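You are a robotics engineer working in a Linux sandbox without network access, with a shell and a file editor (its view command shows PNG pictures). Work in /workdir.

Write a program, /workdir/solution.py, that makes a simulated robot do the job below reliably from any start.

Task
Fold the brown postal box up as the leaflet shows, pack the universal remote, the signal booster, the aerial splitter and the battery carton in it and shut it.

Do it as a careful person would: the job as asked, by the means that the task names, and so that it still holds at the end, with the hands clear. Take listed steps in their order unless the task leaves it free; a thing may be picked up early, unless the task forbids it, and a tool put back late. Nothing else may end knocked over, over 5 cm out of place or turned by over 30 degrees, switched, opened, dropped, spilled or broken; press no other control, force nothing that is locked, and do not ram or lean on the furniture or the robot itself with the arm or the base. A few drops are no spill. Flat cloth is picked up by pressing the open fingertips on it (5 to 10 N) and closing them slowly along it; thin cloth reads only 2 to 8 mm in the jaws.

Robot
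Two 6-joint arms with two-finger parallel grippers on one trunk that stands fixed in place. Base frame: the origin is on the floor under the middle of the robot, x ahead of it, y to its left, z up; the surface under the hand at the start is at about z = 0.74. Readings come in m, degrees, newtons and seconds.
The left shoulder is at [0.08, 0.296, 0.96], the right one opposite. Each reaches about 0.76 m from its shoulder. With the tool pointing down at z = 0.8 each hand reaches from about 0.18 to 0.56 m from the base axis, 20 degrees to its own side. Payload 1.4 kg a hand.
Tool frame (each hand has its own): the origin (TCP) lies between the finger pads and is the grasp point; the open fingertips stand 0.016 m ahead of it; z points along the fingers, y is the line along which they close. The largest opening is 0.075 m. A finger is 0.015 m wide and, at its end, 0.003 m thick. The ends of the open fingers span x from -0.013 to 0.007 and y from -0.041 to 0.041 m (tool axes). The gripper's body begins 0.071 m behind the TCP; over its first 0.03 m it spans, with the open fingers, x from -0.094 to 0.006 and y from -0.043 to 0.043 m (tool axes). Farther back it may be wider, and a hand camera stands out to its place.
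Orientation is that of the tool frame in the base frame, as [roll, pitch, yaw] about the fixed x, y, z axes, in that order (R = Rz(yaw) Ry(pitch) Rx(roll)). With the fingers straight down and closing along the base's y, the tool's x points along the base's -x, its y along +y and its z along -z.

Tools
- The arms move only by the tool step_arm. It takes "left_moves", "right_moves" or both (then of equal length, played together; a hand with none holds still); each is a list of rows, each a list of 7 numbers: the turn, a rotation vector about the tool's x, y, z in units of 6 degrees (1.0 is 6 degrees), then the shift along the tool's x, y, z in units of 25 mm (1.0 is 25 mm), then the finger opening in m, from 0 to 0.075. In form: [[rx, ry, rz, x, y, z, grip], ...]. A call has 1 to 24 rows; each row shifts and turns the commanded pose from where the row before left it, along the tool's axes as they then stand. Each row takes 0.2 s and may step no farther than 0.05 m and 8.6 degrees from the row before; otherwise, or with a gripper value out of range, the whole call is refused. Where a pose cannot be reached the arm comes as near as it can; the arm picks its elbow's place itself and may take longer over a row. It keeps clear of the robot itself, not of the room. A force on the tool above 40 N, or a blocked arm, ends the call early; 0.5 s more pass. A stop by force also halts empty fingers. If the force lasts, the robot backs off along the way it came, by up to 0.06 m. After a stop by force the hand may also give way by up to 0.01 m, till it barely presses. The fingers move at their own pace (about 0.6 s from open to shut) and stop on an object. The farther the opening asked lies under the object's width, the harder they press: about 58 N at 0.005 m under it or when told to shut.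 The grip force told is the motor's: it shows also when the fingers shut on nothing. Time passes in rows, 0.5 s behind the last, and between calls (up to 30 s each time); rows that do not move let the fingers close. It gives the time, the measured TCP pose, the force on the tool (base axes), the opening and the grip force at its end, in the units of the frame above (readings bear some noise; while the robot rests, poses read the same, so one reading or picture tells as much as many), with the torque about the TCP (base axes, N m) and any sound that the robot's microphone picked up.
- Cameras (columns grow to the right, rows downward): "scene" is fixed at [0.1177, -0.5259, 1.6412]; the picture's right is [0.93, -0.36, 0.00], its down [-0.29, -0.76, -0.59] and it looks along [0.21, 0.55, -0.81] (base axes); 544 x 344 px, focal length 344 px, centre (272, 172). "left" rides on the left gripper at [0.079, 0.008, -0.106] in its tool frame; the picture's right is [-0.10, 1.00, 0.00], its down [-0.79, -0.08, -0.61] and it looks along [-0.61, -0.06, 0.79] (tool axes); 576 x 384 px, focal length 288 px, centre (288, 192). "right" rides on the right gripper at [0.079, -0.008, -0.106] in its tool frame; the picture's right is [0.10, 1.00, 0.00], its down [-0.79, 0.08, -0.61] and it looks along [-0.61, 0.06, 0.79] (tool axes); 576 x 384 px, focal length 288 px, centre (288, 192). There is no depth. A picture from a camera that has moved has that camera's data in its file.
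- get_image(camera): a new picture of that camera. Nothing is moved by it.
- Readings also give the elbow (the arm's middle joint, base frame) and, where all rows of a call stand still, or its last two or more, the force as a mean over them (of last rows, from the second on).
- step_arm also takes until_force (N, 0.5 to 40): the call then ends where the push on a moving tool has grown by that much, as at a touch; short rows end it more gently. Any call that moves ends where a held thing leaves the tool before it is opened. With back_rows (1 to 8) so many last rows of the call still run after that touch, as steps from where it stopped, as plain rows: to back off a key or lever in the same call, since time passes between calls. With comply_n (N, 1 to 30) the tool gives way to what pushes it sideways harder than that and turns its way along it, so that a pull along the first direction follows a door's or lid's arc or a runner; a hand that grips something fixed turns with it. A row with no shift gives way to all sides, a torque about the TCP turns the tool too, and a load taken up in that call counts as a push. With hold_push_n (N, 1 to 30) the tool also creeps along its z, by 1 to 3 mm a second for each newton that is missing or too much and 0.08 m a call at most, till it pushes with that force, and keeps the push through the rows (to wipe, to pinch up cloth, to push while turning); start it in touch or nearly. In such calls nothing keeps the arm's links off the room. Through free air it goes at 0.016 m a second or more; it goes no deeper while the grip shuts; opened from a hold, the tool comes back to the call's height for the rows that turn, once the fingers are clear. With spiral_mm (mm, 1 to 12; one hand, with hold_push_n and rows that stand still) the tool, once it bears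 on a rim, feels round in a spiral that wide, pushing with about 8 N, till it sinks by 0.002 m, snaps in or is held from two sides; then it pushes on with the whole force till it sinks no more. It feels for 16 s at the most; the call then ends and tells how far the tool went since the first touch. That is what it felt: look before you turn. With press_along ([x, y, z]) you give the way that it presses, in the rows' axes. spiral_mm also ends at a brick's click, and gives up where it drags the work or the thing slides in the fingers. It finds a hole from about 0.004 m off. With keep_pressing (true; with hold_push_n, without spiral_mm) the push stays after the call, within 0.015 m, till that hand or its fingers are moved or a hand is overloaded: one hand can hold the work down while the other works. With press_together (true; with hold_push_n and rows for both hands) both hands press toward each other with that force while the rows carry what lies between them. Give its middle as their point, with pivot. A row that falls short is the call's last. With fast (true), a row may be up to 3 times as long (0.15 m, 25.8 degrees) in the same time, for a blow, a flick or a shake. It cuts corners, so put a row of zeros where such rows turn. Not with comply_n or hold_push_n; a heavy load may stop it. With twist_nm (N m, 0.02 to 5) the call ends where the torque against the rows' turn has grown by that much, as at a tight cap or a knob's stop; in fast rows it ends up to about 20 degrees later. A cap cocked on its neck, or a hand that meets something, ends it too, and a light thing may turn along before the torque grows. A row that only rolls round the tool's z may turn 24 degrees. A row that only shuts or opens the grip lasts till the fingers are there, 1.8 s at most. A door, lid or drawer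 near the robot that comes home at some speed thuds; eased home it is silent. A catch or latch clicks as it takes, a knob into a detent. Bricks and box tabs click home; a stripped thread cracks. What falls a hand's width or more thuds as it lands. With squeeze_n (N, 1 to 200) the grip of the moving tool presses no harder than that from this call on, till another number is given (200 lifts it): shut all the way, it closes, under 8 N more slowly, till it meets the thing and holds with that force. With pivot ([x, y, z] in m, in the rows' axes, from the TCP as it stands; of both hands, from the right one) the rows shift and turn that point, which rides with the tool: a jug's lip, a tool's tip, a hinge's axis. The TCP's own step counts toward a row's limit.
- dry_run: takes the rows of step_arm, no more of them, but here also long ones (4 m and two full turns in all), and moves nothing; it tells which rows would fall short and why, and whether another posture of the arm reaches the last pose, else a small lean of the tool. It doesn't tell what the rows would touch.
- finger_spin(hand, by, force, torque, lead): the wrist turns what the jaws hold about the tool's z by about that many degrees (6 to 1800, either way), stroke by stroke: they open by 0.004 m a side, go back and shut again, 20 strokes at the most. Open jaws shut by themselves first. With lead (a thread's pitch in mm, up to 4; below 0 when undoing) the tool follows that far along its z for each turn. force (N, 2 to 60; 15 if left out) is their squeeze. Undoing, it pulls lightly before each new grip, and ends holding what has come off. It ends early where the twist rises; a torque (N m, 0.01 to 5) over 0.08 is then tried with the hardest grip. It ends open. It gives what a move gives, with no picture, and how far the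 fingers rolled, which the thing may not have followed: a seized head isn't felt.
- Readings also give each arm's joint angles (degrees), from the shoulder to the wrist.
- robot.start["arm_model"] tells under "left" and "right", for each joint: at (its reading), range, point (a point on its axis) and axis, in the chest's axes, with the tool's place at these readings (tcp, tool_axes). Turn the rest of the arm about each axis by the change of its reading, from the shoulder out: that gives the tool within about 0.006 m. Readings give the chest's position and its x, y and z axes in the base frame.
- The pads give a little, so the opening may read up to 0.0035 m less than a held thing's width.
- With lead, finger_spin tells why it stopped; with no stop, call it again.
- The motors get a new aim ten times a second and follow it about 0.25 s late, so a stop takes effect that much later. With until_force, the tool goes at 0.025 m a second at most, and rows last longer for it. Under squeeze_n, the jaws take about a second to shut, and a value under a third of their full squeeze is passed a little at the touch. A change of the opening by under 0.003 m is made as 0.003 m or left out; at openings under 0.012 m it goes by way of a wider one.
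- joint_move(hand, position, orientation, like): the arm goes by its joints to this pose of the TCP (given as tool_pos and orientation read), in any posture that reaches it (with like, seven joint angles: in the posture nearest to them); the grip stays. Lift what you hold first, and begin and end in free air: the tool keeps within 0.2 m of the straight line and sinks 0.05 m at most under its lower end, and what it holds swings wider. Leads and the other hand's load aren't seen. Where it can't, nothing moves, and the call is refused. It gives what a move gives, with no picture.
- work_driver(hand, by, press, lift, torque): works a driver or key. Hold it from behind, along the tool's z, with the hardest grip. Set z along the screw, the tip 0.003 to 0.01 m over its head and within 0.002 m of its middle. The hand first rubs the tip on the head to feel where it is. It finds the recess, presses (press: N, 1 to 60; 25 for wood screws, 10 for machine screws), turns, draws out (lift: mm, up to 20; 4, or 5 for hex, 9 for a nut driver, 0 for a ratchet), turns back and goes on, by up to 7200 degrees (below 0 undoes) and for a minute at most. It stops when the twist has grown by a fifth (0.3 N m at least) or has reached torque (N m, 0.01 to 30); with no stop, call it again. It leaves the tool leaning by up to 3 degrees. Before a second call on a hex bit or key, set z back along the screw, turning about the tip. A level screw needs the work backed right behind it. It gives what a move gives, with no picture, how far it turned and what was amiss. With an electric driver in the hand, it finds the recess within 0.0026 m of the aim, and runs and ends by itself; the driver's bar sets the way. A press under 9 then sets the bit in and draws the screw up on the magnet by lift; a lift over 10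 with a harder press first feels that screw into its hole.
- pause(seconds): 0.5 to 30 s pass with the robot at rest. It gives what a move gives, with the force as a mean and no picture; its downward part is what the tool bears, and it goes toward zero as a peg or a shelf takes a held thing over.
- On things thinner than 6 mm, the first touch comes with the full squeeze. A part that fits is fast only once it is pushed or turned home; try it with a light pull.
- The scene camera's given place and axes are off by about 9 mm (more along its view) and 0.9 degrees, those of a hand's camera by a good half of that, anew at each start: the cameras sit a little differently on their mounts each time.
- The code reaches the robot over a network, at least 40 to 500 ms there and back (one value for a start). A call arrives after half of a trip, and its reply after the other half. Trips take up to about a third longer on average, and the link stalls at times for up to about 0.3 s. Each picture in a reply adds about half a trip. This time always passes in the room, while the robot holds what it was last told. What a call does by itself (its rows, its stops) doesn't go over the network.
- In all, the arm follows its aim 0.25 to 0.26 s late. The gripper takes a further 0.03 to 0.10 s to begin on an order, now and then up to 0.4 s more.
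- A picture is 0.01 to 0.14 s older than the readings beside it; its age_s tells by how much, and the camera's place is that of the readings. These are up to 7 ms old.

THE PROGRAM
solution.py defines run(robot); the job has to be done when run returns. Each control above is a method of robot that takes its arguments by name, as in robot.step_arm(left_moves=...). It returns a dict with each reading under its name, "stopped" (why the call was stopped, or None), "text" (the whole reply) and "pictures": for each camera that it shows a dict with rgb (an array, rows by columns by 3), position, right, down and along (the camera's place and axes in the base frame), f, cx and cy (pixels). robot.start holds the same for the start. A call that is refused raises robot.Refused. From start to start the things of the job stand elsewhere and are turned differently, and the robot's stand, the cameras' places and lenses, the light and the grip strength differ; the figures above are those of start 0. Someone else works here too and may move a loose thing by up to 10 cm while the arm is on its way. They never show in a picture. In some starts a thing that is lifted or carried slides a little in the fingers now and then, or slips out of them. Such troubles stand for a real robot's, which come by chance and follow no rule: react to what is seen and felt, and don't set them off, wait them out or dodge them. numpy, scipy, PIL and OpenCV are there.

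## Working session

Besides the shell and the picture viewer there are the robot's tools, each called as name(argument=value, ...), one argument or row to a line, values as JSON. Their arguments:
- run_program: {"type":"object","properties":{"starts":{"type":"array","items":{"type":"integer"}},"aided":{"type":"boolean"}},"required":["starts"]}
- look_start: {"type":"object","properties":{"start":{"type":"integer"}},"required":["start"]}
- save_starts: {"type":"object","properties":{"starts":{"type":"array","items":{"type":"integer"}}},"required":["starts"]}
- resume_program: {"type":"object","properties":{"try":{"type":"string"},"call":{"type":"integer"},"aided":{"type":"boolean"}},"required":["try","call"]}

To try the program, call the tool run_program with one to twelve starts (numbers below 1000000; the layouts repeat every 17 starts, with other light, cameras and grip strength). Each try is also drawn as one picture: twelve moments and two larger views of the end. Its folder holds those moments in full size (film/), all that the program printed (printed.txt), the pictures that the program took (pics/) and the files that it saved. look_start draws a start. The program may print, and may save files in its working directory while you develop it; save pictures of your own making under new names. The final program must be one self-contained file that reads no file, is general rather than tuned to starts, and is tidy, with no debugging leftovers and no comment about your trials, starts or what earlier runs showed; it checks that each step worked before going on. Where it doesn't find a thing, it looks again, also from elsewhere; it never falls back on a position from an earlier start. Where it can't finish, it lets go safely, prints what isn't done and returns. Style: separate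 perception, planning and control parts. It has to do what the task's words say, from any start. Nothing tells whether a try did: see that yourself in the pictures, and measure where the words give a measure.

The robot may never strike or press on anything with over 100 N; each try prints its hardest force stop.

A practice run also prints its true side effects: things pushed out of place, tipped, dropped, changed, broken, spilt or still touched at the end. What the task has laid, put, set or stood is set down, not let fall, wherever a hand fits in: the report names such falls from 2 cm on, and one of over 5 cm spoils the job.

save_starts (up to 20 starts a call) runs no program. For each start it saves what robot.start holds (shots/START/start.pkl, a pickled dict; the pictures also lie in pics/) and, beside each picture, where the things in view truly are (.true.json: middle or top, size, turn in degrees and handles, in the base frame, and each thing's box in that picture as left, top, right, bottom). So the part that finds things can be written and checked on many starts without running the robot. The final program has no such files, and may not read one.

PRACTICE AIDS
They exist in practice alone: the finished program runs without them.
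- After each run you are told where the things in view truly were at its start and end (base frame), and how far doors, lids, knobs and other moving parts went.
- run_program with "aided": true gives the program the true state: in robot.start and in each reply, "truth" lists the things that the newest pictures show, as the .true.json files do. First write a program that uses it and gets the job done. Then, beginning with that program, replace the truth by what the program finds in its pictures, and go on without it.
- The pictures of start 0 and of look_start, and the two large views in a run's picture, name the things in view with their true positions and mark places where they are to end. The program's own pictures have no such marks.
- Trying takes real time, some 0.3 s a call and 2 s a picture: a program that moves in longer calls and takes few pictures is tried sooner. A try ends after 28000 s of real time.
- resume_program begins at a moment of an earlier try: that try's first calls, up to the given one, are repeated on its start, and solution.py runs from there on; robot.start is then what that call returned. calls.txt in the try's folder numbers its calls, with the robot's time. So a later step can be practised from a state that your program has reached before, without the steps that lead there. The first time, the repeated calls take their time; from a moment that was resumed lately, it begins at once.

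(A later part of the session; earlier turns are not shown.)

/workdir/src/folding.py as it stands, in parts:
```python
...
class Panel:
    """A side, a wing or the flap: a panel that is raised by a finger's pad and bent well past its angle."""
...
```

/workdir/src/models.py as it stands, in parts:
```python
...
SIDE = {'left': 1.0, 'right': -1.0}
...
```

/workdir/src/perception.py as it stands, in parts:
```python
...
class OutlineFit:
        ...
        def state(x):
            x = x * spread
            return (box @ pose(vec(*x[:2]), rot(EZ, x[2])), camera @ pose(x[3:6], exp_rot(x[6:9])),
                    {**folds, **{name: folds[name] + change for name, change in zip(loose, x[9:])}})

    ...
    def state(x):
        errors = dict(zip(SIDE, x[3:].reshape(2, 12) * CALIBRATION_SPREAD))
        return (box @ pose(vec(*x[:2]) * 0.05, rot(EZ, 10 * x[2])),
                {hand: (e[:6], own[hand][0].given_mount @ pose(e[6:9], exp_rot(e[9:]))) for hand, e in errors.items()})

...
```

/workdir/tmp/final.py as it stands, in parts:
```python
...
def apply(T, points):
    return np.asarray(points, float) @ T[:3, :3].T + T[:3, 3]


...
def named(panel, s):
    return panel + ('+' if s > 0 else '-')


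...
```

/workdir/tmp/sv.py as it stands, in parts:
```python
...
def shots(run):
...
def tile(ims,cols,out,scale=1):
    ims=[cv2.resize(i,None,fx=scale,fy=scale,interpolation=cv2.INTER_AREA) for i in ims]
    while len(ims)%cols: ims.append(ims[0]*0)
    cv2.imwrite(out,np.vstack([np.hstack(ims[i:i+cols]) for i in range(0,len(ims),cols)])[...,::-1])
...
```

View /workdir/tmp/v.png

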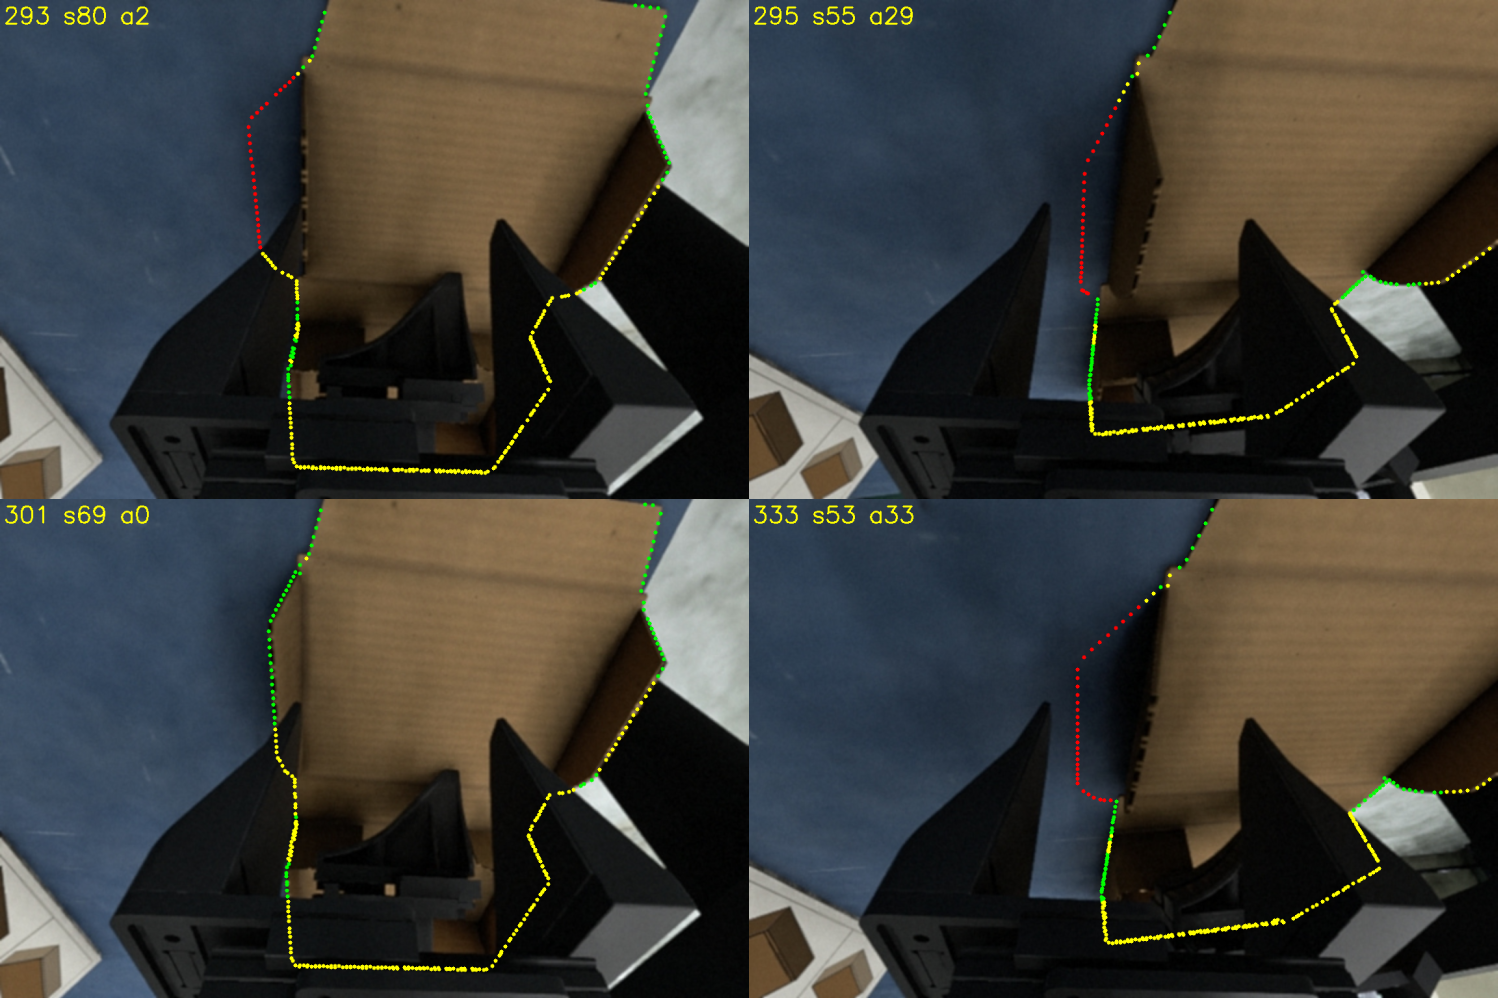

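```bash
cd /workdir && sed -n '/^class OutlineFit/,/^def find_box/p' src/perception.py | head -170; sed -n 1,75p src/surveying.py
```

```text
class OutlineFit:
    """Refines the box frame, the camera's pose and the fold angles on the card's outline in one picture.

    slide and play tell how far (m, degrees) the box and the camera may be off, doubts how far each fold may be.
    """

    def __init__(self, shot, camera, box, folds, doubts, slide, play, reaches):
        loose = [name for name in doubts if doubts[name] > 0]
        spread = np.r_[slide[0], slide[0], slide[1], np.repeat(play, 3), [doubts[name] for name in loose]]

        def state(x):
            x = x * spread
            return (box @ pose(vec(*x[:2]), rot(EZ, x[2])), camera @ pose(x[3:6], exp_rot(x[6:9])),
                    {**folds, **{name: folds[name] + change for name, change in zip(loose, x[9:])}})

        def view(x):
            frame, eye, bent = state(x)
            return inv(frame) @ eye, bent

        def residuals(x):
            eye, bent = view(x)
            return np.r_[((shot.project(eye, placed(panel_poses(bent), panel, flat)) - seen) * n).sum(1) / 1.5, x]

        x = np.zeros(len(spread))
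        for reach in reaches:
            panel, flat, u, normals = silhouette(shot, *view(x))
            offset, found = find_steps(shot, u, normals, reach)
            panel, flat, n, seen = panel[found], flat[found], normals[found], (u + normals * offset[:, None])[found]
            x, covariance = least_squares(residuals, x, len(n), reach / 5)
        self.box, self.camera, self.folds = state(x)
        covariance = covariance * np.outer(spread, spread)
        self.camera_covariance = covariance[3:9, 3:9]
        self.doubts = {**doubts, **dict(zip(loose, np.sqrt(np.diag(covariance)[9:])))}
        self.support = int((np.abs(residuals(x)[:len(n)]) < 0.8).sum())
        card, behind = shot.card_and_background
        inner, outer = (np.moveaxis(u + k * normals, -1, 0)[::-1] for k in (-2.5, 5))
        eye = inv(self.box) @ self.camera
        rays = shot.rays(eye, u)
        nearby = rays[:, 0] * eye[2, 3] > (0.2 + eye[0, 3]) * rays[:, 2]      # farther off is the leaflet, with brown drawings
        self.against = int((ndimage.map_coordinates(behind & ~shot.hidden, inner, order=0)
                            | ndimage.map_coordinates(card, outer, order=0) & nearby).sum())
        self.merit = self.support - self.against - x @ x / 2


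# ---- Calibration -----------------------------------------------------------------------------------------------------

FINGER_ENDS = np.array([(0.007, -0.0385, 0.0135), (0.007, 0.0385, 0.0135)])
CALIBRATION_SPREAD = np.array([1, 1, 1, 2.5, 2.5, 2.5, 0.005, 0.005, 0.008, 0.5, 0.5, 0.5])
ARM_PLAY = np.diag(np.repeat([0.0006, 0.2], 3) ** 2)


def find_finger_ends(shots):
    """The pixels of the open fingers' ends, which stay dark in all of a hand's pictures."""
    brightest = cv2.GaussianBlur(np.max([shot.rgb.max(2) for shot in shots], 0).astype(np.float32), (0, 0), 0.6)
    ends = []
    for u, v in shots[0].project(shots[0].given_mount, FINGER_ENDS).astype(int):
        window = brightest[v - 28:v + 45, u - 28:u + 28]
        level = 0.4 * np.percentile(window[-12:], 15) + 0.6 * np.median(window[:12])
        dark = cv2.resize(window, None, fx=4, fy=4, interpolation=cv2.INTER_CUBIC) < level
        _, labels = cv2.connectedComponents(dark.astype(np.uint8))
        rows, columns = np.nonzero(labels == np.bincount(labels[-1][dark[-1]], minlength=1).argmax())
        ends.append([u - 28.375 + columns[rows < rows.min() + 6].mean() / 4, v - 28.5 + rows.min() / 4])
    return np.array(ends)


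def calibrate(shots, box):
    """From both hands' pictures of the flat blank: the box frame, each arm's joint offsets and camera mount, and
    how many pictures agree with that for the hand that has fewer."""
    own = {hand: [shot for shot in shots if shot.name == hand] for hand in SIDE}
    ends = {hand: find_finger_ends(own[hand]) for hand in SIDE}

    def state(x):
        errors = dict(zip(SIDE, x[3:].reshape(2, 12) * CALIBRATION_SPREAD))
        return (box @ pose(vec(*x[:2]) * 0.05, rot(EZ, 10 * x[2])),
                {hand: (e[:6], own[hand][0].given_mount @ pose(e[6:9], exp_rot(e[9:]))) for hand, e in errors.items()})

    def cameras(x):
        frame, arms = state(x)
        return [inv(frame) @ forward(shot.name, q + arms[shot.name][0]) @ arms[shot.name][1]
                for shot, q in zip(shots, joints)]

    def residuals(x):
        misses = [inv(fit.camera) @ camera for fit, camera in zip(fits, cameras(x))]
        views = [weight @ np.r_[miss[:3, 3], log_rot(miss[:3, :3])] for weight, miss in zip(weights, misses)]
        fingers = [(own[hand][0].project(mount, FINGER_ENDS) - ends[hand]).ravel() * 3
                   for hand, (_, mount) in state(x)[1].items()]
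        return np.concatenate(views + fingers + [x])

    joints = [shot.joints + sag(shot.name, shot.joints) for shot in shots]
    x = np.zeros(27)
    for play, reaches in (((0.012, 3.0), (36, 24, 14, 8, 4, 3)), ((0.006, 1.5), (14, 8, 4, 3))):
        fits = [OutlineFit(shot, camera, np.eye(4), FLAT, {}, (0, 0), play, reaches)
                for shot, camera in zip(shots, cameras(x))]
        weights = [np.linalg.cholesky(np.linalg.inv(fit.camera_covariance + ARM_PLAY)).T for fit in fits]
        x, _ = least_squares(residuals, x, 6 * len(shots), 2.5, rounds=5)
    agree = [shot.name for shot, fit, camera in zip(shots, fits, cameras(x))
             if fit.support > 40 + 3 * fit.against and gap(fit.camera, camera)[0] < 0.005]
    return (*state(x), min(agree.count(hand) for hand in SIDE))


# ---- The things to pack ----------------------------------------------------------------------------------------------

def find_gripper(shots):
    """The pixels that the open gripper covers: those that are dark in all of a hand's pictures."""
    brightest = cv2.GaussianBlur(np.max([shot.rgb.max(2) for shot in shots], 0), (0, 0), 1.0)
    dark = brightest < 0.62 * np.median(brightest[:120])
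    _, labels = cv2.connectedComponents(dark.astype(np.uint8))
    covered = (dark & np.isin(labels, labels[-1])).astype(np.uint8)
    return cv2.dilate(cv2.morphologyEx(covered, cv2.MORPH_CLOSE, np.ones((11, 11))), np.ones((7, 7))) > 0


def filled_in(mask):
    hull = cv2.convexHull(cv2.findNonZero(mask.astype(np.uint8)))
    return cv2.fillConvexPoly(np.zeros(mask.shape, np.uint8), hull, 1) > 0


def thing_mask(shot, name):
    """The pixels that have the colour by which a thing is known."""
    r, g, b = np.moveaxis(shot.colours(0.5), -1, 0) + 4
    if name == 'battery carton':
        return r > 2.1 * np.maximum(g, b)
    if name == 'aerial splitter':
        count, blobs = cv2.connectedComponents(((g > 0.7 * r) & (r > 0.9 * g) & (g > 2.0 * b)).astype(np.uint8))
        label_hue = np.r_[9, ndimage.median(g / r, blobs, np.arange(1, count + 1))[:-1]]
        return g / r > np.maximum(label_hue - 0.04, 0.77)[blobs]      # the brass connectors are a little redder
    if name == 'signal booster':
        return (b > 2.5 * r) & (b > 1.45 * g)
    brightness = (r + g + b) / shot.level
    brown, blue = (r > 1.3 * b) & (r < 1.7 * g) & (r > 1.08 * g) & (g < 2.2 * b), (b > 1.45 * r) & (b < 3 * r) & (b > g)
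    body = ~brown & (~blue & (brightness < 0.75) & (r < 1.3 * g) & (b < 1.45 * r) | (brightness < 0.25)) & ~shot.hidden
    return body | ~brown & ~blue & (cv2.morphologyEx(body.astype(np.uint8), cv2.MORPH_CLOSE, np.ones((19, 19))) > 0)


def bare_metal(shot):
    """The grey areas that border on brass."""
    rgb = shot.colours(0.5) + 4
    r, g, b = np.moveaxis(rgb, -1, 0)
    grey = (np.ptp(rgb, axis=2) < 0.17 * g) & (r + g + b > shot.level)
    _, blobs = cv2.connectedComponents(cv2.morphologyEx(grey.astype(np.uint8), cv2.MORPH_OPEN, np.ones((3, 3))))
    brass = cv2.dilate(((g > 0.6 * r) & (r > g) & (g > 2.0 * b) & (r > 0.3 * shot.level)).astype(np.uint8), np.ones((9, 9))) > 0
    return (blobs > 0) & np.isin(blobs, blobs[brass])


def is_remote(shot, blob, blind):
    """Whether a dark blob has red, green and pale keys and lies on the table or the card."""
    r, g, b = (shot.colours(0.5)[blob] / shot.level).T
    keys = (r - np.maximum(g, b) > 0.08, g - np.maximum(r, b) > 0.03, np.minimum(r, np.minimum(g, b)) > 0.28)
    grown = [cv2.dilate(blob.astype(np.uint8), np.ones((k, k))) > 0 for k in (7, 13)]
    around = np.logical_or(*shot.card_and_table())[grown[1] & ~grown[0] & ~blind]
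    return all(0.002 < key.mean() < 0.4 for key in keys) and around.sum() > 0.4 * len(around)


def on_table(place):
    return 120 < place[0] < 950 and abs(place[1]) < 700


class Sighting:
    """Where a thing lies, how well its shape fitted, the share of it that was in view and its area in pixels."""

    def __init__(self, overlap, place, share, area):
        self.overlap, self.place, self.share = overlap, place, min(share, 1.0)
        self.quality = np.sqrt(area) * (overlap * self.share) ** 4


def find_thing(shot, name, hidden, level=TABLE):
    """The best sighting in one picture of a thing that lies flat at that level, or None."""
    seen = find_shape(shot, name, thing_mask(shot, name), THINGS[name].seen, hidden, level)
    if seen is None and name == 'aerial splitter':      # it may have fallen on its label
        seen = find_shape(shot, name, bare_metal(shot), block(26, 48, 9, 17), hidden, level)
    return seen
from planning import *

# ======================================================================================================================
# Steps: looking the table over
# ======================================================================================================================

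# Views are given for the left hand, as x, y, z, facing, tilt and lean; the close ones from the middle of the blank.
WIDE_VIEWS = ((0.27, 0.36, 1.0, 30, -7, 0), (0.28, 0.27, 1.0, -50, -7, 0))
FAR_VIEWS = ((0.30, 0.31, 0.93, 5, 20, 0),)
SPARE_VIEWS = ((0.30, 0.30, 0.92, -30, 22, 0), (0.26, 0.42, 0.92, 60, 5, 0), (0.38, 0.36, 0.98, 10, 5, 0))
CLOSE_VIEWS = ((-0.06, 0.10, 0.12, -75, 10, 0), (-0.08, 0.13, 0.10, 0, 0, -35), (-0.08, 0.03, 0.20, -15, 0, 0),
               (-0.11, 0.0, 0.08, 0, -8, 0), (-0.04, -0.03, 0.10, -10, 15, -30), (-0.04, -0.03, 0.09, 55, 15, 0),
               (-0.07, 0.05, 0.10, 0, 5, 20))
STAND_BY = (0.29, 0.35, 0.94, 0, 0, 0)


def view(arm, x, y, z, facing, tilt, lean):
    s = SIDE[arm.name]
    return gaze(x, s * y, z, s * facing, tilt, s * lean)


def reach(w, arm, aim, rest=0):
    """Travels to an aim, going straight in and out where the hand is far from the shoulder."""
    way = [drawn_in(arm, T) for T in (arm.pose(), aim.T) if gap(T, drawn_in(arm, T))[0] > 0.02]
    if gap(arm.pose(), aim.T)[0] < 0.15:
        way = []
    w.travel({arm: [Aim(shifted(T, vec(z=max(0, TABLE + 0.11 - T[2, 3]))), aim.grip) for T in way] + [aim]}, rest)


def stand_by(w, *arms):
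    """Takes the hands up and to their own sides."""
    for arm in arms:
        if gap(arm.pose(), view(arm, *STAND_BY))[0] > 0.02:
            w.rise(arm)
            reach(w, arm, Aim(view(arm, *STAND_BY)))


def look_around(w, views):
    shots = []
    for row in views:
        w.travel({arm: Aim(view(arm, *row), OPEN) for arm in w.arms.values()}, rest=3)
        shots += [w.shoot(arm) for arm in w.arms.values()]
    return shots


def balance(w, shots):
    for arm in w.arms.values():
        arm.gains = white_balance([shot for shot in shots if shot.name == arm.name])
    for shot in shots:
        w.located(shot)


def note_things(w, shots, names):
    """Notes where these things are seen best. Returns those that are not seen."""
    missing = []
    for name in names:
        sightings = [find_thing(shot, name, w.arms[shot.name].hidden) for shot in shots]
        best = max(filter(None, sightings), key=lambda sighting: sighting.quality, default=None)
        if best:
            w.places[name] = best.place
        else:
            w.places.pop(name, None)
            missing.append(name)
    return missing


def search(w, names, shots=()):
    """Finds the things in the pictures at hand, or in new ones from more and more places."""
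    for views in (WIDE_VIEWS + FAR_VIEWS, SPARE_VIEWS):
        names = note_things(w, shots, names)
        if not names:
            return
        stand_by(w, *w.arms.values())
        shots = look_around(w, views)
    names = note_things(w, shots, names)
```

```bash
cd /workdir && grep -n "hidden" src/*.py | cut -c1-190; sed -n '/^class Shot/,/^def find_steps/p' src/perception.py; cd tmp; cat > t.py <<'EOF'
from sv import *
ims=[]
for st in range(63,73):
    S=shots(f'082_start{st}')
    for hand in SIDE:
        s=[s for n,s in S.items() if s.name==hand and n>40][0]
        im=s.rgb.copy()
        W=state(f'082_start{st}',1)
        for m,c in((s.hidden,(255,0,0)),(W.arms[hand].hidden,(0,255,0))):
            cv2.drawContours(im,cv2.findContours(m.astype(np.uint8),cv2.RETR_LIST,cv2.CHAIN_APPROX_NONE)[0],-1,c,2)
        cv2.putText(im,f'{st} {hand}',(5,28),0,1,(255,255,0),2); ims.append(im)
tile(ims,4,'/workdir/tmp/v.png',0.55)
EOF
python t.py
```

```text
src/control.py:27:        self.offsets, self.gains, self.hidden = np.zeros(6), np.ones(3), None
src/control.py:186:        if arm.hidden is not None:
src/control.py:187:            shot.hidden = arm.hidden if arm.opening > OPEN - 0.004 else filled_in(arm.hidden)
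src/handling.py:17:    seen = find_thing(w.shoot(arm), name, arm.hidden, TABLE + CARD * MM * on_card(w, w.places[name]))
src/perception.py:16:        self.gains, self.hidden = np.ones(3), np.zeros(self.rgb.shape[:2], bool)
src/perception.py:55:        return card, table | pale & ~self.hidden
src/perception.py:282:        self.against = int((ndimage.map_coordinates(behind & ~shot.hidden, inner, order=0)
src/perception.py:372:    body = ~brown & (~blue & (brightness < 0.75) & (r < 1.3 * g) & (b < 1.45 * r) | (brightness < 0.25)) & ~shot.hidden
src/perception.py:407:def find_thing(shot, name, hidden, level=TABLE):
src/perception.py:409:    seen = find_shape(shot, name, thing_mask(shot, name), THINGS[name].seen, hidden, level)
src/perception.py:411:        seen = find_shape(shot, name, bare_metal(shot), block(26, 48, 9, 17), hidden, level)
src/perception.py:415:def find_shape(shot, name, mask, shape, hidden, level):
src/perception.py:417:    blind = hidden.copy()
src/surveying.py:57:        sightings = [find_thing(shot, name, w.arms[shot.name].hidden) for shot in shots]
src/surveying.py:110:        arm.hidden = find_gripper([shot for shot in shots if shot.name == arm.name])
class Shot:
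    """A picture with its camera's data and, from a hand's camera, the joint angles at which it was taken."""

    def __init__(self, name, picture, given_mount=None):
        self.name, self.rgb = name, picture['rgb']
        self.f, self.centre = picture['f'], np.array([picture['cx'], picture['cy']]) - 0.5
        U, _, V = np.linalg.svd(np.c_[picture['right'], picture['down'], picture['along']])
        self.camera = pose(picture['position'], U @ V)
        self.gains, self.hidden = np.ones(3), np.zeros(self.rgb.shape[:2], bool)
        if given_mount is not None:
            self.joints, self.given_mount = inverse(name, self.camera @ inv(given_mount)), given_mount

    def project(self, camera, points):
        d = apply(inv(camera), points)
        return d[..., :2] / np.maximum(d[..., 2:], 1e-3) * self.f + self.centre

    def rays(self, camera, pixels):
        d = (np.asarray(pixels, float) - self.centre) / self.f
        return np.concatenate([d, np.ones(d.shape[:-1] + (1,))], -1) @ camera[:3, :3].T

    def colours(self, blur=0.0):
        rgb = self.rgb.astype(np.float32) * self.gains.astype(np.float32)
        return cv2.GaussianBlur(rgb, (0, 0), blur) if blur else rgb

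    def chroma(self):
        """Red against blue, green against both, and brightness."""
        rgb = self.colours(0.7)
        total = rgb.sum(2)
        return (rgb[..., 0] - rgb[..., 2]) / (total + 10), (3 * rgb[..., 1] - total) / (total + 10), total

    def card_and_table(self):
        warm, green, total = self.chroma()
        plain = (np.abs(green) < 0.08) & (total > 70)
        return plain & (warm > 0.09) & (warm < 0.3), plain & (warm < -0.06) & (warm > -0.27)

    @property
    def level(self):
        """How bright the card and the table are."""
        surroundings = np.logical_or(*self.card_and_table())
        return np.median(self.colours()[surroundings].sum(1)) if surroundings.any() else 300

    @cached_property
    def card_and_background(self):
        """What is surely card, and what lies behind it: the table, or anything pale that is not brown."""
        (card, table), (warm, _, total) = self.card_and_table(), self.chroma()
        card &= warm > 0.115
        pale = (warm < 0.075) & (total > (0.55 * np.median(total[card]) if card.any() else 200))
        return card, table | pale & ~self.hidden


def white_balance(shots):
    """Gains that make the mean of the card's brown and the table's blue grey."""
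    masks = [shot.card_and_table() for shot in shots]
    brown, blue = (np.vstack([shot.rgb[mask[k]][::7] for shot, mask in zip(shots, masks)]) + 1.0 for k in (0, 1))
    if min(len(brown), len(blue)) < 200:
        return np.ones(3)
    cast = sum(np.median(np.log(rgb) - np.log(rgb).mean(1, keepdims=True), 0) for rgb in (brown, blue)) / 2
    return np.exp(-cast)


# ---- The table, seen from above --------------------------------------------------------------------------------------

CELL = 0.003
MAP_ORIGIN = np.array([-0.05, -0.85])
MAP = MAP_ORIGIN + CELL * np.moveaxis(np.mgrid[:370, :567], 0, -1)


def from_above(shot, image, places, height):
    """An image of the shot's size, sampled where these places at that height appear in it; 0 outside."""
    points = np.concatenate([places, np.full(places.shape[:-1] + (1,), height)], -1)
    pixels = shot.project(shot.camera, points).astype(np.float32)
    return cv2.remap(image.astype(np.float32), pixels[..., 0], pixels[..., 1], cv2.INTER_LINEAR)


def table_map(shots):
    """For each cell of the map, how often it was seen as card and how often as table."""
    return sum(from_above(shot, np.dstack(shot.card_and_table()), MAP, TABLE) for shot in shots)


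def shadow(folds, lid_heading, half):
    """The cells around the floor's middle that the box covers, seen from above."""
    R, shape = box_frame(0, 0, lid_heading)[:3, :3], np.zeros((2 * half + 1,) * 2, np.uint8)
    for name, T in panel_poses(folds).items():
        outline = apply(T, np.c_[PANELS[name][3], 0 * PANELS[name][3][:, 0]]) @ R.T
        cv2.fillPoly(shape, [np.round(outline[:, 1::-1] / CELL + half).astype(np.int32)], 1)
    return shape


def find_box(shots, states, lid_headings, half=130):
    """The box frame at which the box, folded in one of these ways, fits the brown on the table best, and how well."""
    card, table = np.moveaxis(table_map(shots), -1, 0)
    evidence = cv2.copyMakeBorder(np.clip(card - table, -1, 1), 60, 60, 0, 0, cv2.BORDER_CONSTANT)
    found = []
    for folds, lid_heading in product(states, lid_headings):
        shape = shadow(folds, lid_heading, half)
        template = 2.0 * shape - cv2.dilate(shape, np.ones((15, 15)))
        _, score, _, (j, i) = cv2.minMaxLoc(cv2.matchTemplate(evidence, template.astype(np.float32), cv2.TM_CCORR))
        found.append((score, *(MAP_ORIGIN + CELL * np.array([i + half - 60, j + half])), lid_heading, shape.sum()))
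    score, *place, area = max(found)
    return box_frame(*place), score / area


def fit_line(points):
    """The nearly straight ahead facing line x = a + b y that most points lie on: a, b and those points."""
    slopes = np.linspace(-0.45, 0.45, 61)
    rests = points[:, 0] - slopes[:, None] * points[:, 1]
    near = np.abs(rests[:, :, None] - rests[:, None, :]) < 0.006
    k, i = np.unravel_index(near.sum(2).argmax(), rests.shape)
    b, a = np.polyfit(points[near[k, i], 1], points[near[k, i], 0], 1)
    return a, b, points[near[k, i]]


def find_table(shots):
    """How far ahead the table's near edge runs (None if unseen), and the cells of the map that lie well on its top."""
    card, table = np.moveaxis(table_map(shots) > 0.5, -1, 0)
    solid = cv2.morphologyEx((card | table).astype(np.uint8), cv2.MORPH_OPEN, np.ones((25, 9)))
    first = solid.argmax(0)
    columns = [j for j in range(len(first)) if abs(MAP[0, j, 1]) < 0.55 and table[first[j] + 3, j]]
    if len(columns) < 30:
        return None, None
    edge = fit_line(MAP[first[columns], columns])[0]
    top = cv2.erode(cv2.morphologyEx(solid, cv2.MORPH_CLOSE, np.ones((35, 35))), np.ones((13, 13))) > 0
    return edge, top & (MAP[..., 0] > edge + 0.02)


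def find_leaflet(shots, edge):
    """The two ends of the line on which the leaflet stands, or None."""
    votes = 0
    for shot in shots:
        (card, table), (warm, green, total) = shot.card_and_table(), shot.chroma()
        if table.any():
            white = (np.abs(warm - 0.03) < 0.07) & (np.abs(green) < 0.06) & (total > 1.2 * np.median(total[table]))
            votes = votes + from_above(shot, 1.0 * white - table, MAP, TABLE)
    white = cv2.morphologyEx(((votes > 0.5) & (MAP[..., 0] > edge + 0.2)).astype(np.uint8), cv2.MORPH_OPEN, np.ones((3, 3)))
    count, labels, stats, _ = cv2.connectedComponentsWithStats(white)
    if count < 2 or stats[1:, cv2.CC_STAT_AREA].max() < 1000:
        return None
    sheet = labels == 1 + stats[1:, cv2.CC_STAT_AREA].argmax()
    columns = np.nonzero(sheet.any(0))[0]
    a, b, foot = fit_line(MAP[sheet.argmax(0)[columns], columns])
    run = max(np.split(foot[:, 1], 1 + np.nonzero(np.diff(foot[:, 1]) > 0.025)[0]), key=len)
    return np.array([[a + b * y, y] for y in (run[0], run[-1])])


# ---- The outline of the box, flat or folded --------------------------------------------------------------------------

def outline_samples():
    rows = []
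    for k, (_, _, _, outline) in enumerate(PANELS.values()):
        for a, b in zip(outline, np.roll(outline, -1, 0)):
            length, t = np.linalg.norm(b - a), unit(b - a)
            if length > 0.012:
                rows += [[k, *(a + s * t), t[1], -t[0]] for s in np.linspace(0.003, length - 0.003, int(length / 0.004))]
    rows = np.array(rows)
    return rows[:, 0].astype(int), rows[:, 1:3], rows[:, 3:]


EDGE_PANEL, EDGE_POINT, EDGE_NORMAL = outline_samples()


def meets_card(poses, origin, directions, length=np.inf):
    """Which of the rays meet any panel within that length."""
    met = np.zeros(len(directions), bool)
    for name, T in poses.items():
        o, d = apply(inv(T), origin), directions @ T[:3, :3]
        for z in (0, CARD * MM):
            t = (z - o[2]) / np.where(np.abs(d[:, 2]) < 1e-9, 1e-9, d[:, 2])
            met |= (t > 0) & (t < length) & within(PANELS[name][3], o[:2] + t[:, None] * d[:, :2])
    return met


def placed(poses, panel, points):
    T = np.array(list(poses.values()))[panel]
    return np.einsum('nij,nj->ni', T[:, :3, :3], points) + T[:, :3, 3]


def edges_in_view(shot, camera, poses, chosen=True):
    """Points of the panels' edges that are in the picture, a few pixels apart: panel, flat place, pixel and normal."""
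    T = np.array(list(poses.values()))[EDGE_PANEL]
    eye = np.einsum('nji,nj->ni', T[:, :3, :3], camera[:3, 3] - T[:, :3, 3])
    faces_eye = ((eye[:, :2] - EDGE_POINT) * EDGE_NORMAL).sum(1) > 0
    flat = np.c_[EDGE_POINT, np.where(faces_eye == (eye[:, 2] > 0), 0, CARD * MM)]
    outward = np.c_[EDGE_NORMAL, np.zeros(len(flat))]
    u, along, out = (shot.project(camera, placed(poses, EDGE_PANEL, flat + 1e-4 * step))
                     for step in (0, np.cross(EZ, outward), outward))
    n = (along - u)[:, ::-1] * [1, -1] / np.maximum(np.linalg.norm(along - u, axis=1), 1e-9)[:, None]
    n *= np.sign((n * (out - u)).sum(1))[:, None]
    ahead = apply(inv(camera), placed(poses, EDGE_PANEL, flat))[:, 2] > 0.04
    keep = np.nonzero(chosen & ahead & (u > 3).all(1) & (u < np.array(shot.rgb.shape[1::-1]) - 4).all(1))[0]
    keep = keep[np.unique(np.c_[EDGE_PANEL[keep], u[keep] // 4], axis=0, return_index=True)[1]]
    return EDGE_PANEL[keep], flat[keep], u[keep], n[keep]


def silhouette(shot, camera, folds):
    """Those points of the edges that stand out against the box's surroundings."""
    poses = panel_poses(folds)
    panel, flat, u, n = edges_in_view(shot, camera, poses)
    free = ~np.any([meets_card(poses, camera[:3, 3], shot.rays(camera, u + k * n)) for k in (1.5, 5)], 0)
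    return panel[free], flat[free], u[free], n[free]


def find_fold(shot, camera, folds, name, angles):
    """The angle at which a panel's cut edges meet the most steps in brightness, also in front of other card."""
    light = np.log(shot.colours(0.7).sum(2) + 20)
    known = np.logical_or(*shot.card_and_background)
    parent, crease, axis, _ = PANELS[name]
    cut = (EDGE_PANEL == list(PANELS).index(name)) & (np.abs((EDGE_POINT - crease[:2]) @ np.cross(axis, EZ)[:2]) > 0.012)
    scores = []
    for angle in angles:
        poses = panel_poses({**folds, name: angle})
        panel, flat, u, n = edges_in_view(shot, camera, poses, cut)
        seen = ~meets_card(poses, camera[:3, 3], placed(poses, panel, flat) - camera[:3, 3], 0.96)
        at = np.moveaxis(u[seen, None] + n[seen, None] * np.arange(-4, 5)[None, :, None], -1, 0)[::-1]
        profile = ndimage.map_coordinates(light, at, order=1, mode='nearest')
        steps = np.abs(profile[:, 2:] - profile[:, :-2]).max(1, initial=0)
        scores.append(((np.minimum(steps, 0.3) - 0.1) * ndimage.map_coordinates(known, at[..., -1], order=0)).sum())
    return float(angles[np.argmax(scores)])


def find_steps(shot, u, n, reach):
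```

View /workdir/tmp/v.png

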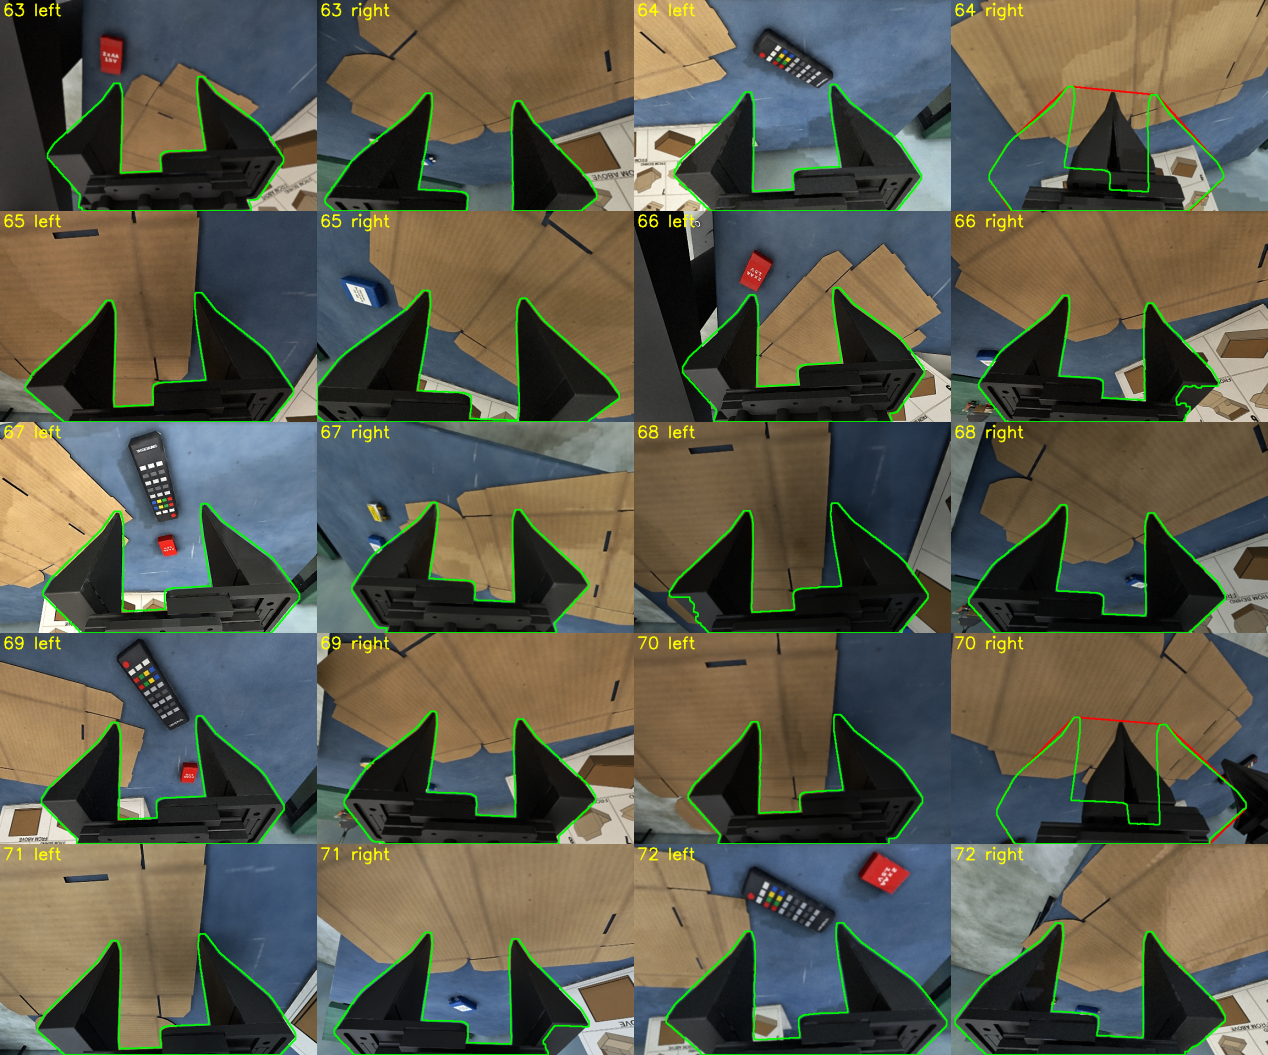

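```bash
cd /workdir && sed -n '/^def against/,/^def /p' src/*.py | head -30; sed -n '/^class Workplace/,/^def /p' src/planning.py; sed -n 75,145p src/surveying.py; cat tmp/relook.py; cd tmp; cat > t.py <<'EOF'
from sv import *
w=state('082_start70',10)
for s in (1,-1):
  p=Panel(w,named('wing',s),w.lid_hand,vec(s*96.8,238),vec(-s),41.6,EY)
  for a,push in((90,4),(135,6),(155,9),(160,10),(165,11),(168,14),(172,18)):
    aim=p.on(a,push); print(s,a,(aim.T[:3,3]-[0,0,.74])/MM,apply(inv(w.box),apply(aim.T,p.point))/MM,aim.force)
EOF
python t.py
```

```text
def against(name, folds, spot, R, point):
    """Where a finger's end is when the finger touches a panel's outer face near a spot, and the face's inward normal."""
    T = panel_poses(folds)[name]
    finger = np.vstack([FINGER * [1, side, 1] - TIP for side in ([np.sign(point[1])] if point[1] else [1, -1])])
    surface = finger @ (T[:3, :3].T @ R).T + vec(*spot) * MM
    depth = surface[within(PANELS[name][3], surface[:, :2]), 2].max()
    return apply(T, vec(*spot) * MM - depth * EZ) / MM, T[:3, 2]


# ---- Room on the table -----------------------------------------------------------------------------------------------

class Solid:
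    """A box-shaped region, given by its frame and its lowest and highest corner in that frame."""

    def __init__(self, frame, low, high):
        self.frame, self.low, self.high = frame, np.array(low, float), np.array(high, float)

    def points(self, spacing=0.012):
        axes = [np.linspace(a, b, 2 + int((b - a) / spacing)) for a, b in zip(self.low, self.high)]
        grid = np.stack(np.meshgrid(*axes), -1).reshape(-1, 3)
        return apply(self.frame, grid[((grid == self.low) | (grid == self.high)).any(1)])

    def distance(self, points):
        local = apply(inv(self.frame), points)
        return np.linalg.norm(np.maximum(0, np.maximum(self.low - local, local - self.high)), axis=-1).min()


def clearance(solids, points):
    names = note_things(w, shots, names)
    if names:
        raise Trouble('cannot find the ' + ' and the '.join(names))


def survey(w):
    """Finds the blank, calibrates both arms on it and finds everything else."""
    arms = list(w.arms.values())
    shots = look_around(w, FAR_VIEWS + WIDE_VIEWS)
    balance(w, shots)
    scene = Shot('scene', w.robot.get_image(camera='scene')['pictures']['scene'])
    scene.gains = white_balance([scene])
    box, score = find_box(shots + [scene], [FLAT], range(0, 360, 4))
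    if score < 0.6:
        raise Trouble('cannot find the flat box')
    reversed_box, _ = find_box(shots + [scene], [FLAT], heading(-box[:, 1]) + np.arange(-20, 21, 4))
    x, y, _ = apply(box, vec(y=0.07))
    for arm in arms:
        stand_by(w, *arms)
        for dx, dy, dz, *angles in CLOSE_VIEWS:
            T = view(arm, np.clip(x + dx, 0.28, 0.345), np.clip(y * SIDE[arm.name] + dy, -0.03, 0.3), TABLE + dz, *angles)
            if joint_margin(arm.name, T) > 3:
                w.travel({arm: Aim(T)}, rest=3)
                shots.append(w.shoot(arm))
    stand_by(w, *arms)

    for arm in arms:
        arm.offsets, arm.mount = np.zeros(6), arm.given_mount
    balance(w, shots)
    results = [calibrate(shots, guess) for guess in (box, reversed_box)]      # from afar its two ends look alike
    w.box, calibrations, agreeing = max(results, key=lambda result: result[2])
    if agreeing < 6:
        raise Trouble('the pictures of the flat box do not agree')
    for arm in arms:
        arm.offsets, arm.mount = calibrations[arm.name]
        arm.hidden = find_gripper([shot for shot in shots if shot.name == arm.name])
    w.front_hand, w.lid_hand = sorted(arms, key=lambda arm: SIDE[arm.name] * w.box[1, 1])
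    shots = [w.located(shot) for shot in shots]
    w.edge, w.table = find_table(shots)
    if w.edge is None:
        raise Trouble("cannot find the table's edge")
    w.leaflet = find_leaflet(shots, w.edge)
    search(w, THINGS, shots)
    w.far_place, w.near_place = work_places(w)


def look_over(w, arm, y, guesses, slide=(0.006, 1.5)):
    """Looks at the box from well above a place on its middle line."""
    x, y, _ = apply(w.box, vec(y=y) * MM)
    T = view(arm, np.clip(x - 0.1, 0.28, 0.38), max(y * SIDE[arm.name], 0), TABLE + 0.22, -10, 0, 0)
    w.travel({arm: Aim(T, OPEN)}, rest=3)
    w.look(arm, guesses, slide, leeway=0.4)
    stand_by(w, arm)


def find_box_again(w, guesses=({},)):
    """Finds the box and its folds when they are not known for sure; the guesses tell how the folds may stand."""
    def look_closely():
        for arm, y, slide in ((w.lid_hand, 100, (0.02, 4.0)), (w.front_hand, -20, (0.006, 1.5))):
            w.doubts.update(dict.fromkeys(guesses[0], 8))
            look_over(w, arm, y, guesses, slide)

    stand_by(w, *w.arms.values())
    known, folds = w.box, dict(w.folds)
    try:
        look_closely()
    except Trouble:
        stand_by(w, *w.arms.values())
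        shots, headings = look_around(w, WIDE_VIEWS), heading(known[:, 1]) + np.arange(-48, 49, 3)
        w.box, w.folds = find_box(shots, [{**folds, **guess} for guess in guesses], headings)[0], folds
        look_closely()
"""re-fit all saved looks with the current perception; compare with truth"""
from sv import *
import control,sys
def refit(s):
    box,folds,doubts=s.ctx; a,k=s.args
    guesses=a[0] if a else k.get('guesses',({},)); slide=a[1] if len(a)>1 else k.get('slide',(0.003,1.0))
    reaches=(36,28,20,10,5,3) if slide[0]>.005 else (20,10,5,3)
    cam=getattr(s,'cam0',s.camera)
    return max((OutlineFit(s,cam,box,{**folds,**g},doubts,slide,(0.0015,0.4),reaches) for g in guesses),key=lambda f:f.merit)
def looks(run): return [s for s in shots(run).values() if hasattr(s,'ctx')]
if __name__=='__main__':
    res={}
    if 'old' in sys.argv[1]: Shot.card_and_background=property(Shot.card_and_table)
    for run in sys.argv[2:]:
        for s in looks(run):
            f=refit(s); res[run,s.n]=(f.support,f.against,f.box,f.folds,s.tf,f.camera)
    pickle.dump(res,open(sys.argv[1],'wb'))
1 90 [ 343.9 -232.1   52.6] [ 98.4 238.   32.1] [ 4. -0.  0.]
1 135 [ 365.2 -232.2   45.6] [ 77.1 238.   25.1] [ 4.2 -0.  -4.2]
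1 155 [ 371.9 -232.2   37.7] [ 70.4 238.   17.2] [ 3.8 -0.  -8.2]
1 160 [ 373.2 -232.2   35.4] [ 69.1 238.   14.9] [ 3.4 -0.  -9.4]
1 165 [ 374.2 -232.2   32.9] [ 68.1 238.   12.5] [  2.8  -0.  -10.6]
1 168 [ 374.8 -232.2   31.4] [ 67.5 238.   11. ] [  2.9  -0.  -13.7]
1 172 [ 375.4 -232.2   29.4] [ 66.9 238.    8.9] [  2.5  -0.  -17.8]
-1 90 [ 470.8 -232.5   52.6] [-98.4 238.   32.1] [-4.  0.  0.]
-1 135 [ 449.5 -232.4   45.6] [-77.1 238.   25.1] [-4.2  0.  -4.2]
-1 155 [ 442.8 -232.4   37.7] [-70.4 238.   17.2] [-3.8  0.  -8.2]
-1 160 [ 441.5 -232.4   35.4] [-69.1 238.   14.9] [-3.4  0.  -9.4]
-1 165 [ 440.5 -232.4   32.9] [-68.1 238.   12.5] [ -2.8   0.  -10.6]
-1 168 [ 440.  -232.4   31.4] [-67.5 238.   11. ] [ -2.9   0.  -13.7]
-1 172 [ 439.4 -232.4   29.4] [-66.9 238.    8.9] [ -2.5   0.  -17.8]
```

```bash
cd /workdir && for s in 63 64 65 66 67 68 69 71 72; do echo "-- $s"; awk '/== .* 8 folding and/{f=1} /== .* 10 folding/{f=0} f' runs/082_start$s/log.txt | grep -a "bend 24\|measure" -A1 | grep -a "bend 24\|LOOK" | sed -e 's/sup.*| true//' -e 's/\(bear\|side\|fear\)[+-]=[0-9]* //g' -e 's/\(rim\|inner\|front\)=[0-9]* //g' -e 's/fold_lid_panel.//' | cut -c1-150; done
```

```text
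-- 63
  [307] t509 bend 24  r p[ 383.6 -190.7   34.7] F[-5.  0.  6.] o75.0   
  [311] LOOK r  wing+=92 | off {'inner': 89}
  [340] t564 bend 24  r p[ 437.4 -193.4   29.8] F[ 1. -1.  6.] o75.0   
  [344] LOOK r  wing+=92 wing-=97 | off {'inner': 89}
-- 64
  [294] t488 bend 24  r p[ 373.9 -194.5   28.5] F[-5.  1.  5.] o74.9   
  [298] LOOK r  wing+=95 | off {}
  [318] t527 bend 24  r p[ 437.6 -197.7   27.9] F[ 6. -0.  8.] o74.9   
  [322] LOOK r  wing+=95 wing-=97 | off {}
-- 65
  [302] t504 bend 24  r p[ 365.  -215.9   33.5] F[-3.  1.  5.] o75.0   
  [306] LOOK r  wing+=93 | off {}
  [326] t543 bend 24  r p[ 419.6 -220.4   29. ] F[ 4. -1.  8.] o75.0   
  [330] LOOK r  wing+=93 wing-=97 | off {}
-- 66
  [319] t601 bend 24  r p[ 359.6 -220.6   29.7] F[-5.  1.  5.] o75.1   
  [323] LOOK r  wing+=92 | off {}
  [343] t647 bend 24  r p[ 416.6 -225.1   29.4] F[ 3. -1.  7.] o75.1   
  [347] LOOK r  wing+=92 wing-=98 | off {}
-- 67
  [307] t624 bend 24  r p[ 383.  -191.4   34.8] F[-4. -0.  5.] o75.0   
  [311] LOOK r  wing+=93 wing-=1 | off {}
  [358] t724 bend 24  r p[ 420.2 -186.9   30.4] F[ 4. -1. 10.] o75.0   
  [362] LOOK r  wing+=93 wing-=99 | off {}
-- 68
  [332] t567 bend 24  r p[ 360.4 -201.2   31.1] F[-5. -0.  5.] o74.8   
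  [336] LOOK r  wing+=93 | off {}
  [356] t608 bend 24  r p[ 416.3 -205.2   30.2] F[ 4. -1.  9.] o75.0   
  [360] LOOK r  wing+=93 wing-=98 | off {}
-- 69
  [277] t567 bend 24  r p[ 370.1 -186.9   33.7] F[-3.  2.  5.] o74.7   
  [281] LOOK r  wing+=95 | off {}
  [301] t618 bend 24  r p[ 424.9 -191.7   29.4] F[5. 1. 7.] o75.0   
  [305] LOOK r  wing+=94 wing-=99 | off {}
-- 71
  [266] t508 bend 24  r p[ 378.2 -210.5   37.8] F[-3.  1.  5.] o75.0   
  [270] LOOK r  wing+=93 | off {}
  [290] t553 bend 24  r p[ 441.6 -214.3   29.1] F[ 3. -0.  5.] o75.0   
  [294] LOOK r  wing+=93 wing-=98 | off {}
-- 72
  [287] t514 bend 24  r p[ 390.5 -222.5   32.7] F[-6. -2.  5.] o74.9   
  [291] LOOK r  wing+=95 | off {}
  [311] t556 bend 24  r p[ 450.7 -222.4   28. ] F[ 5.  0. 10.] o74.6   
  [315] LOOK r  wing+=95 wing-=98 | off {}
```

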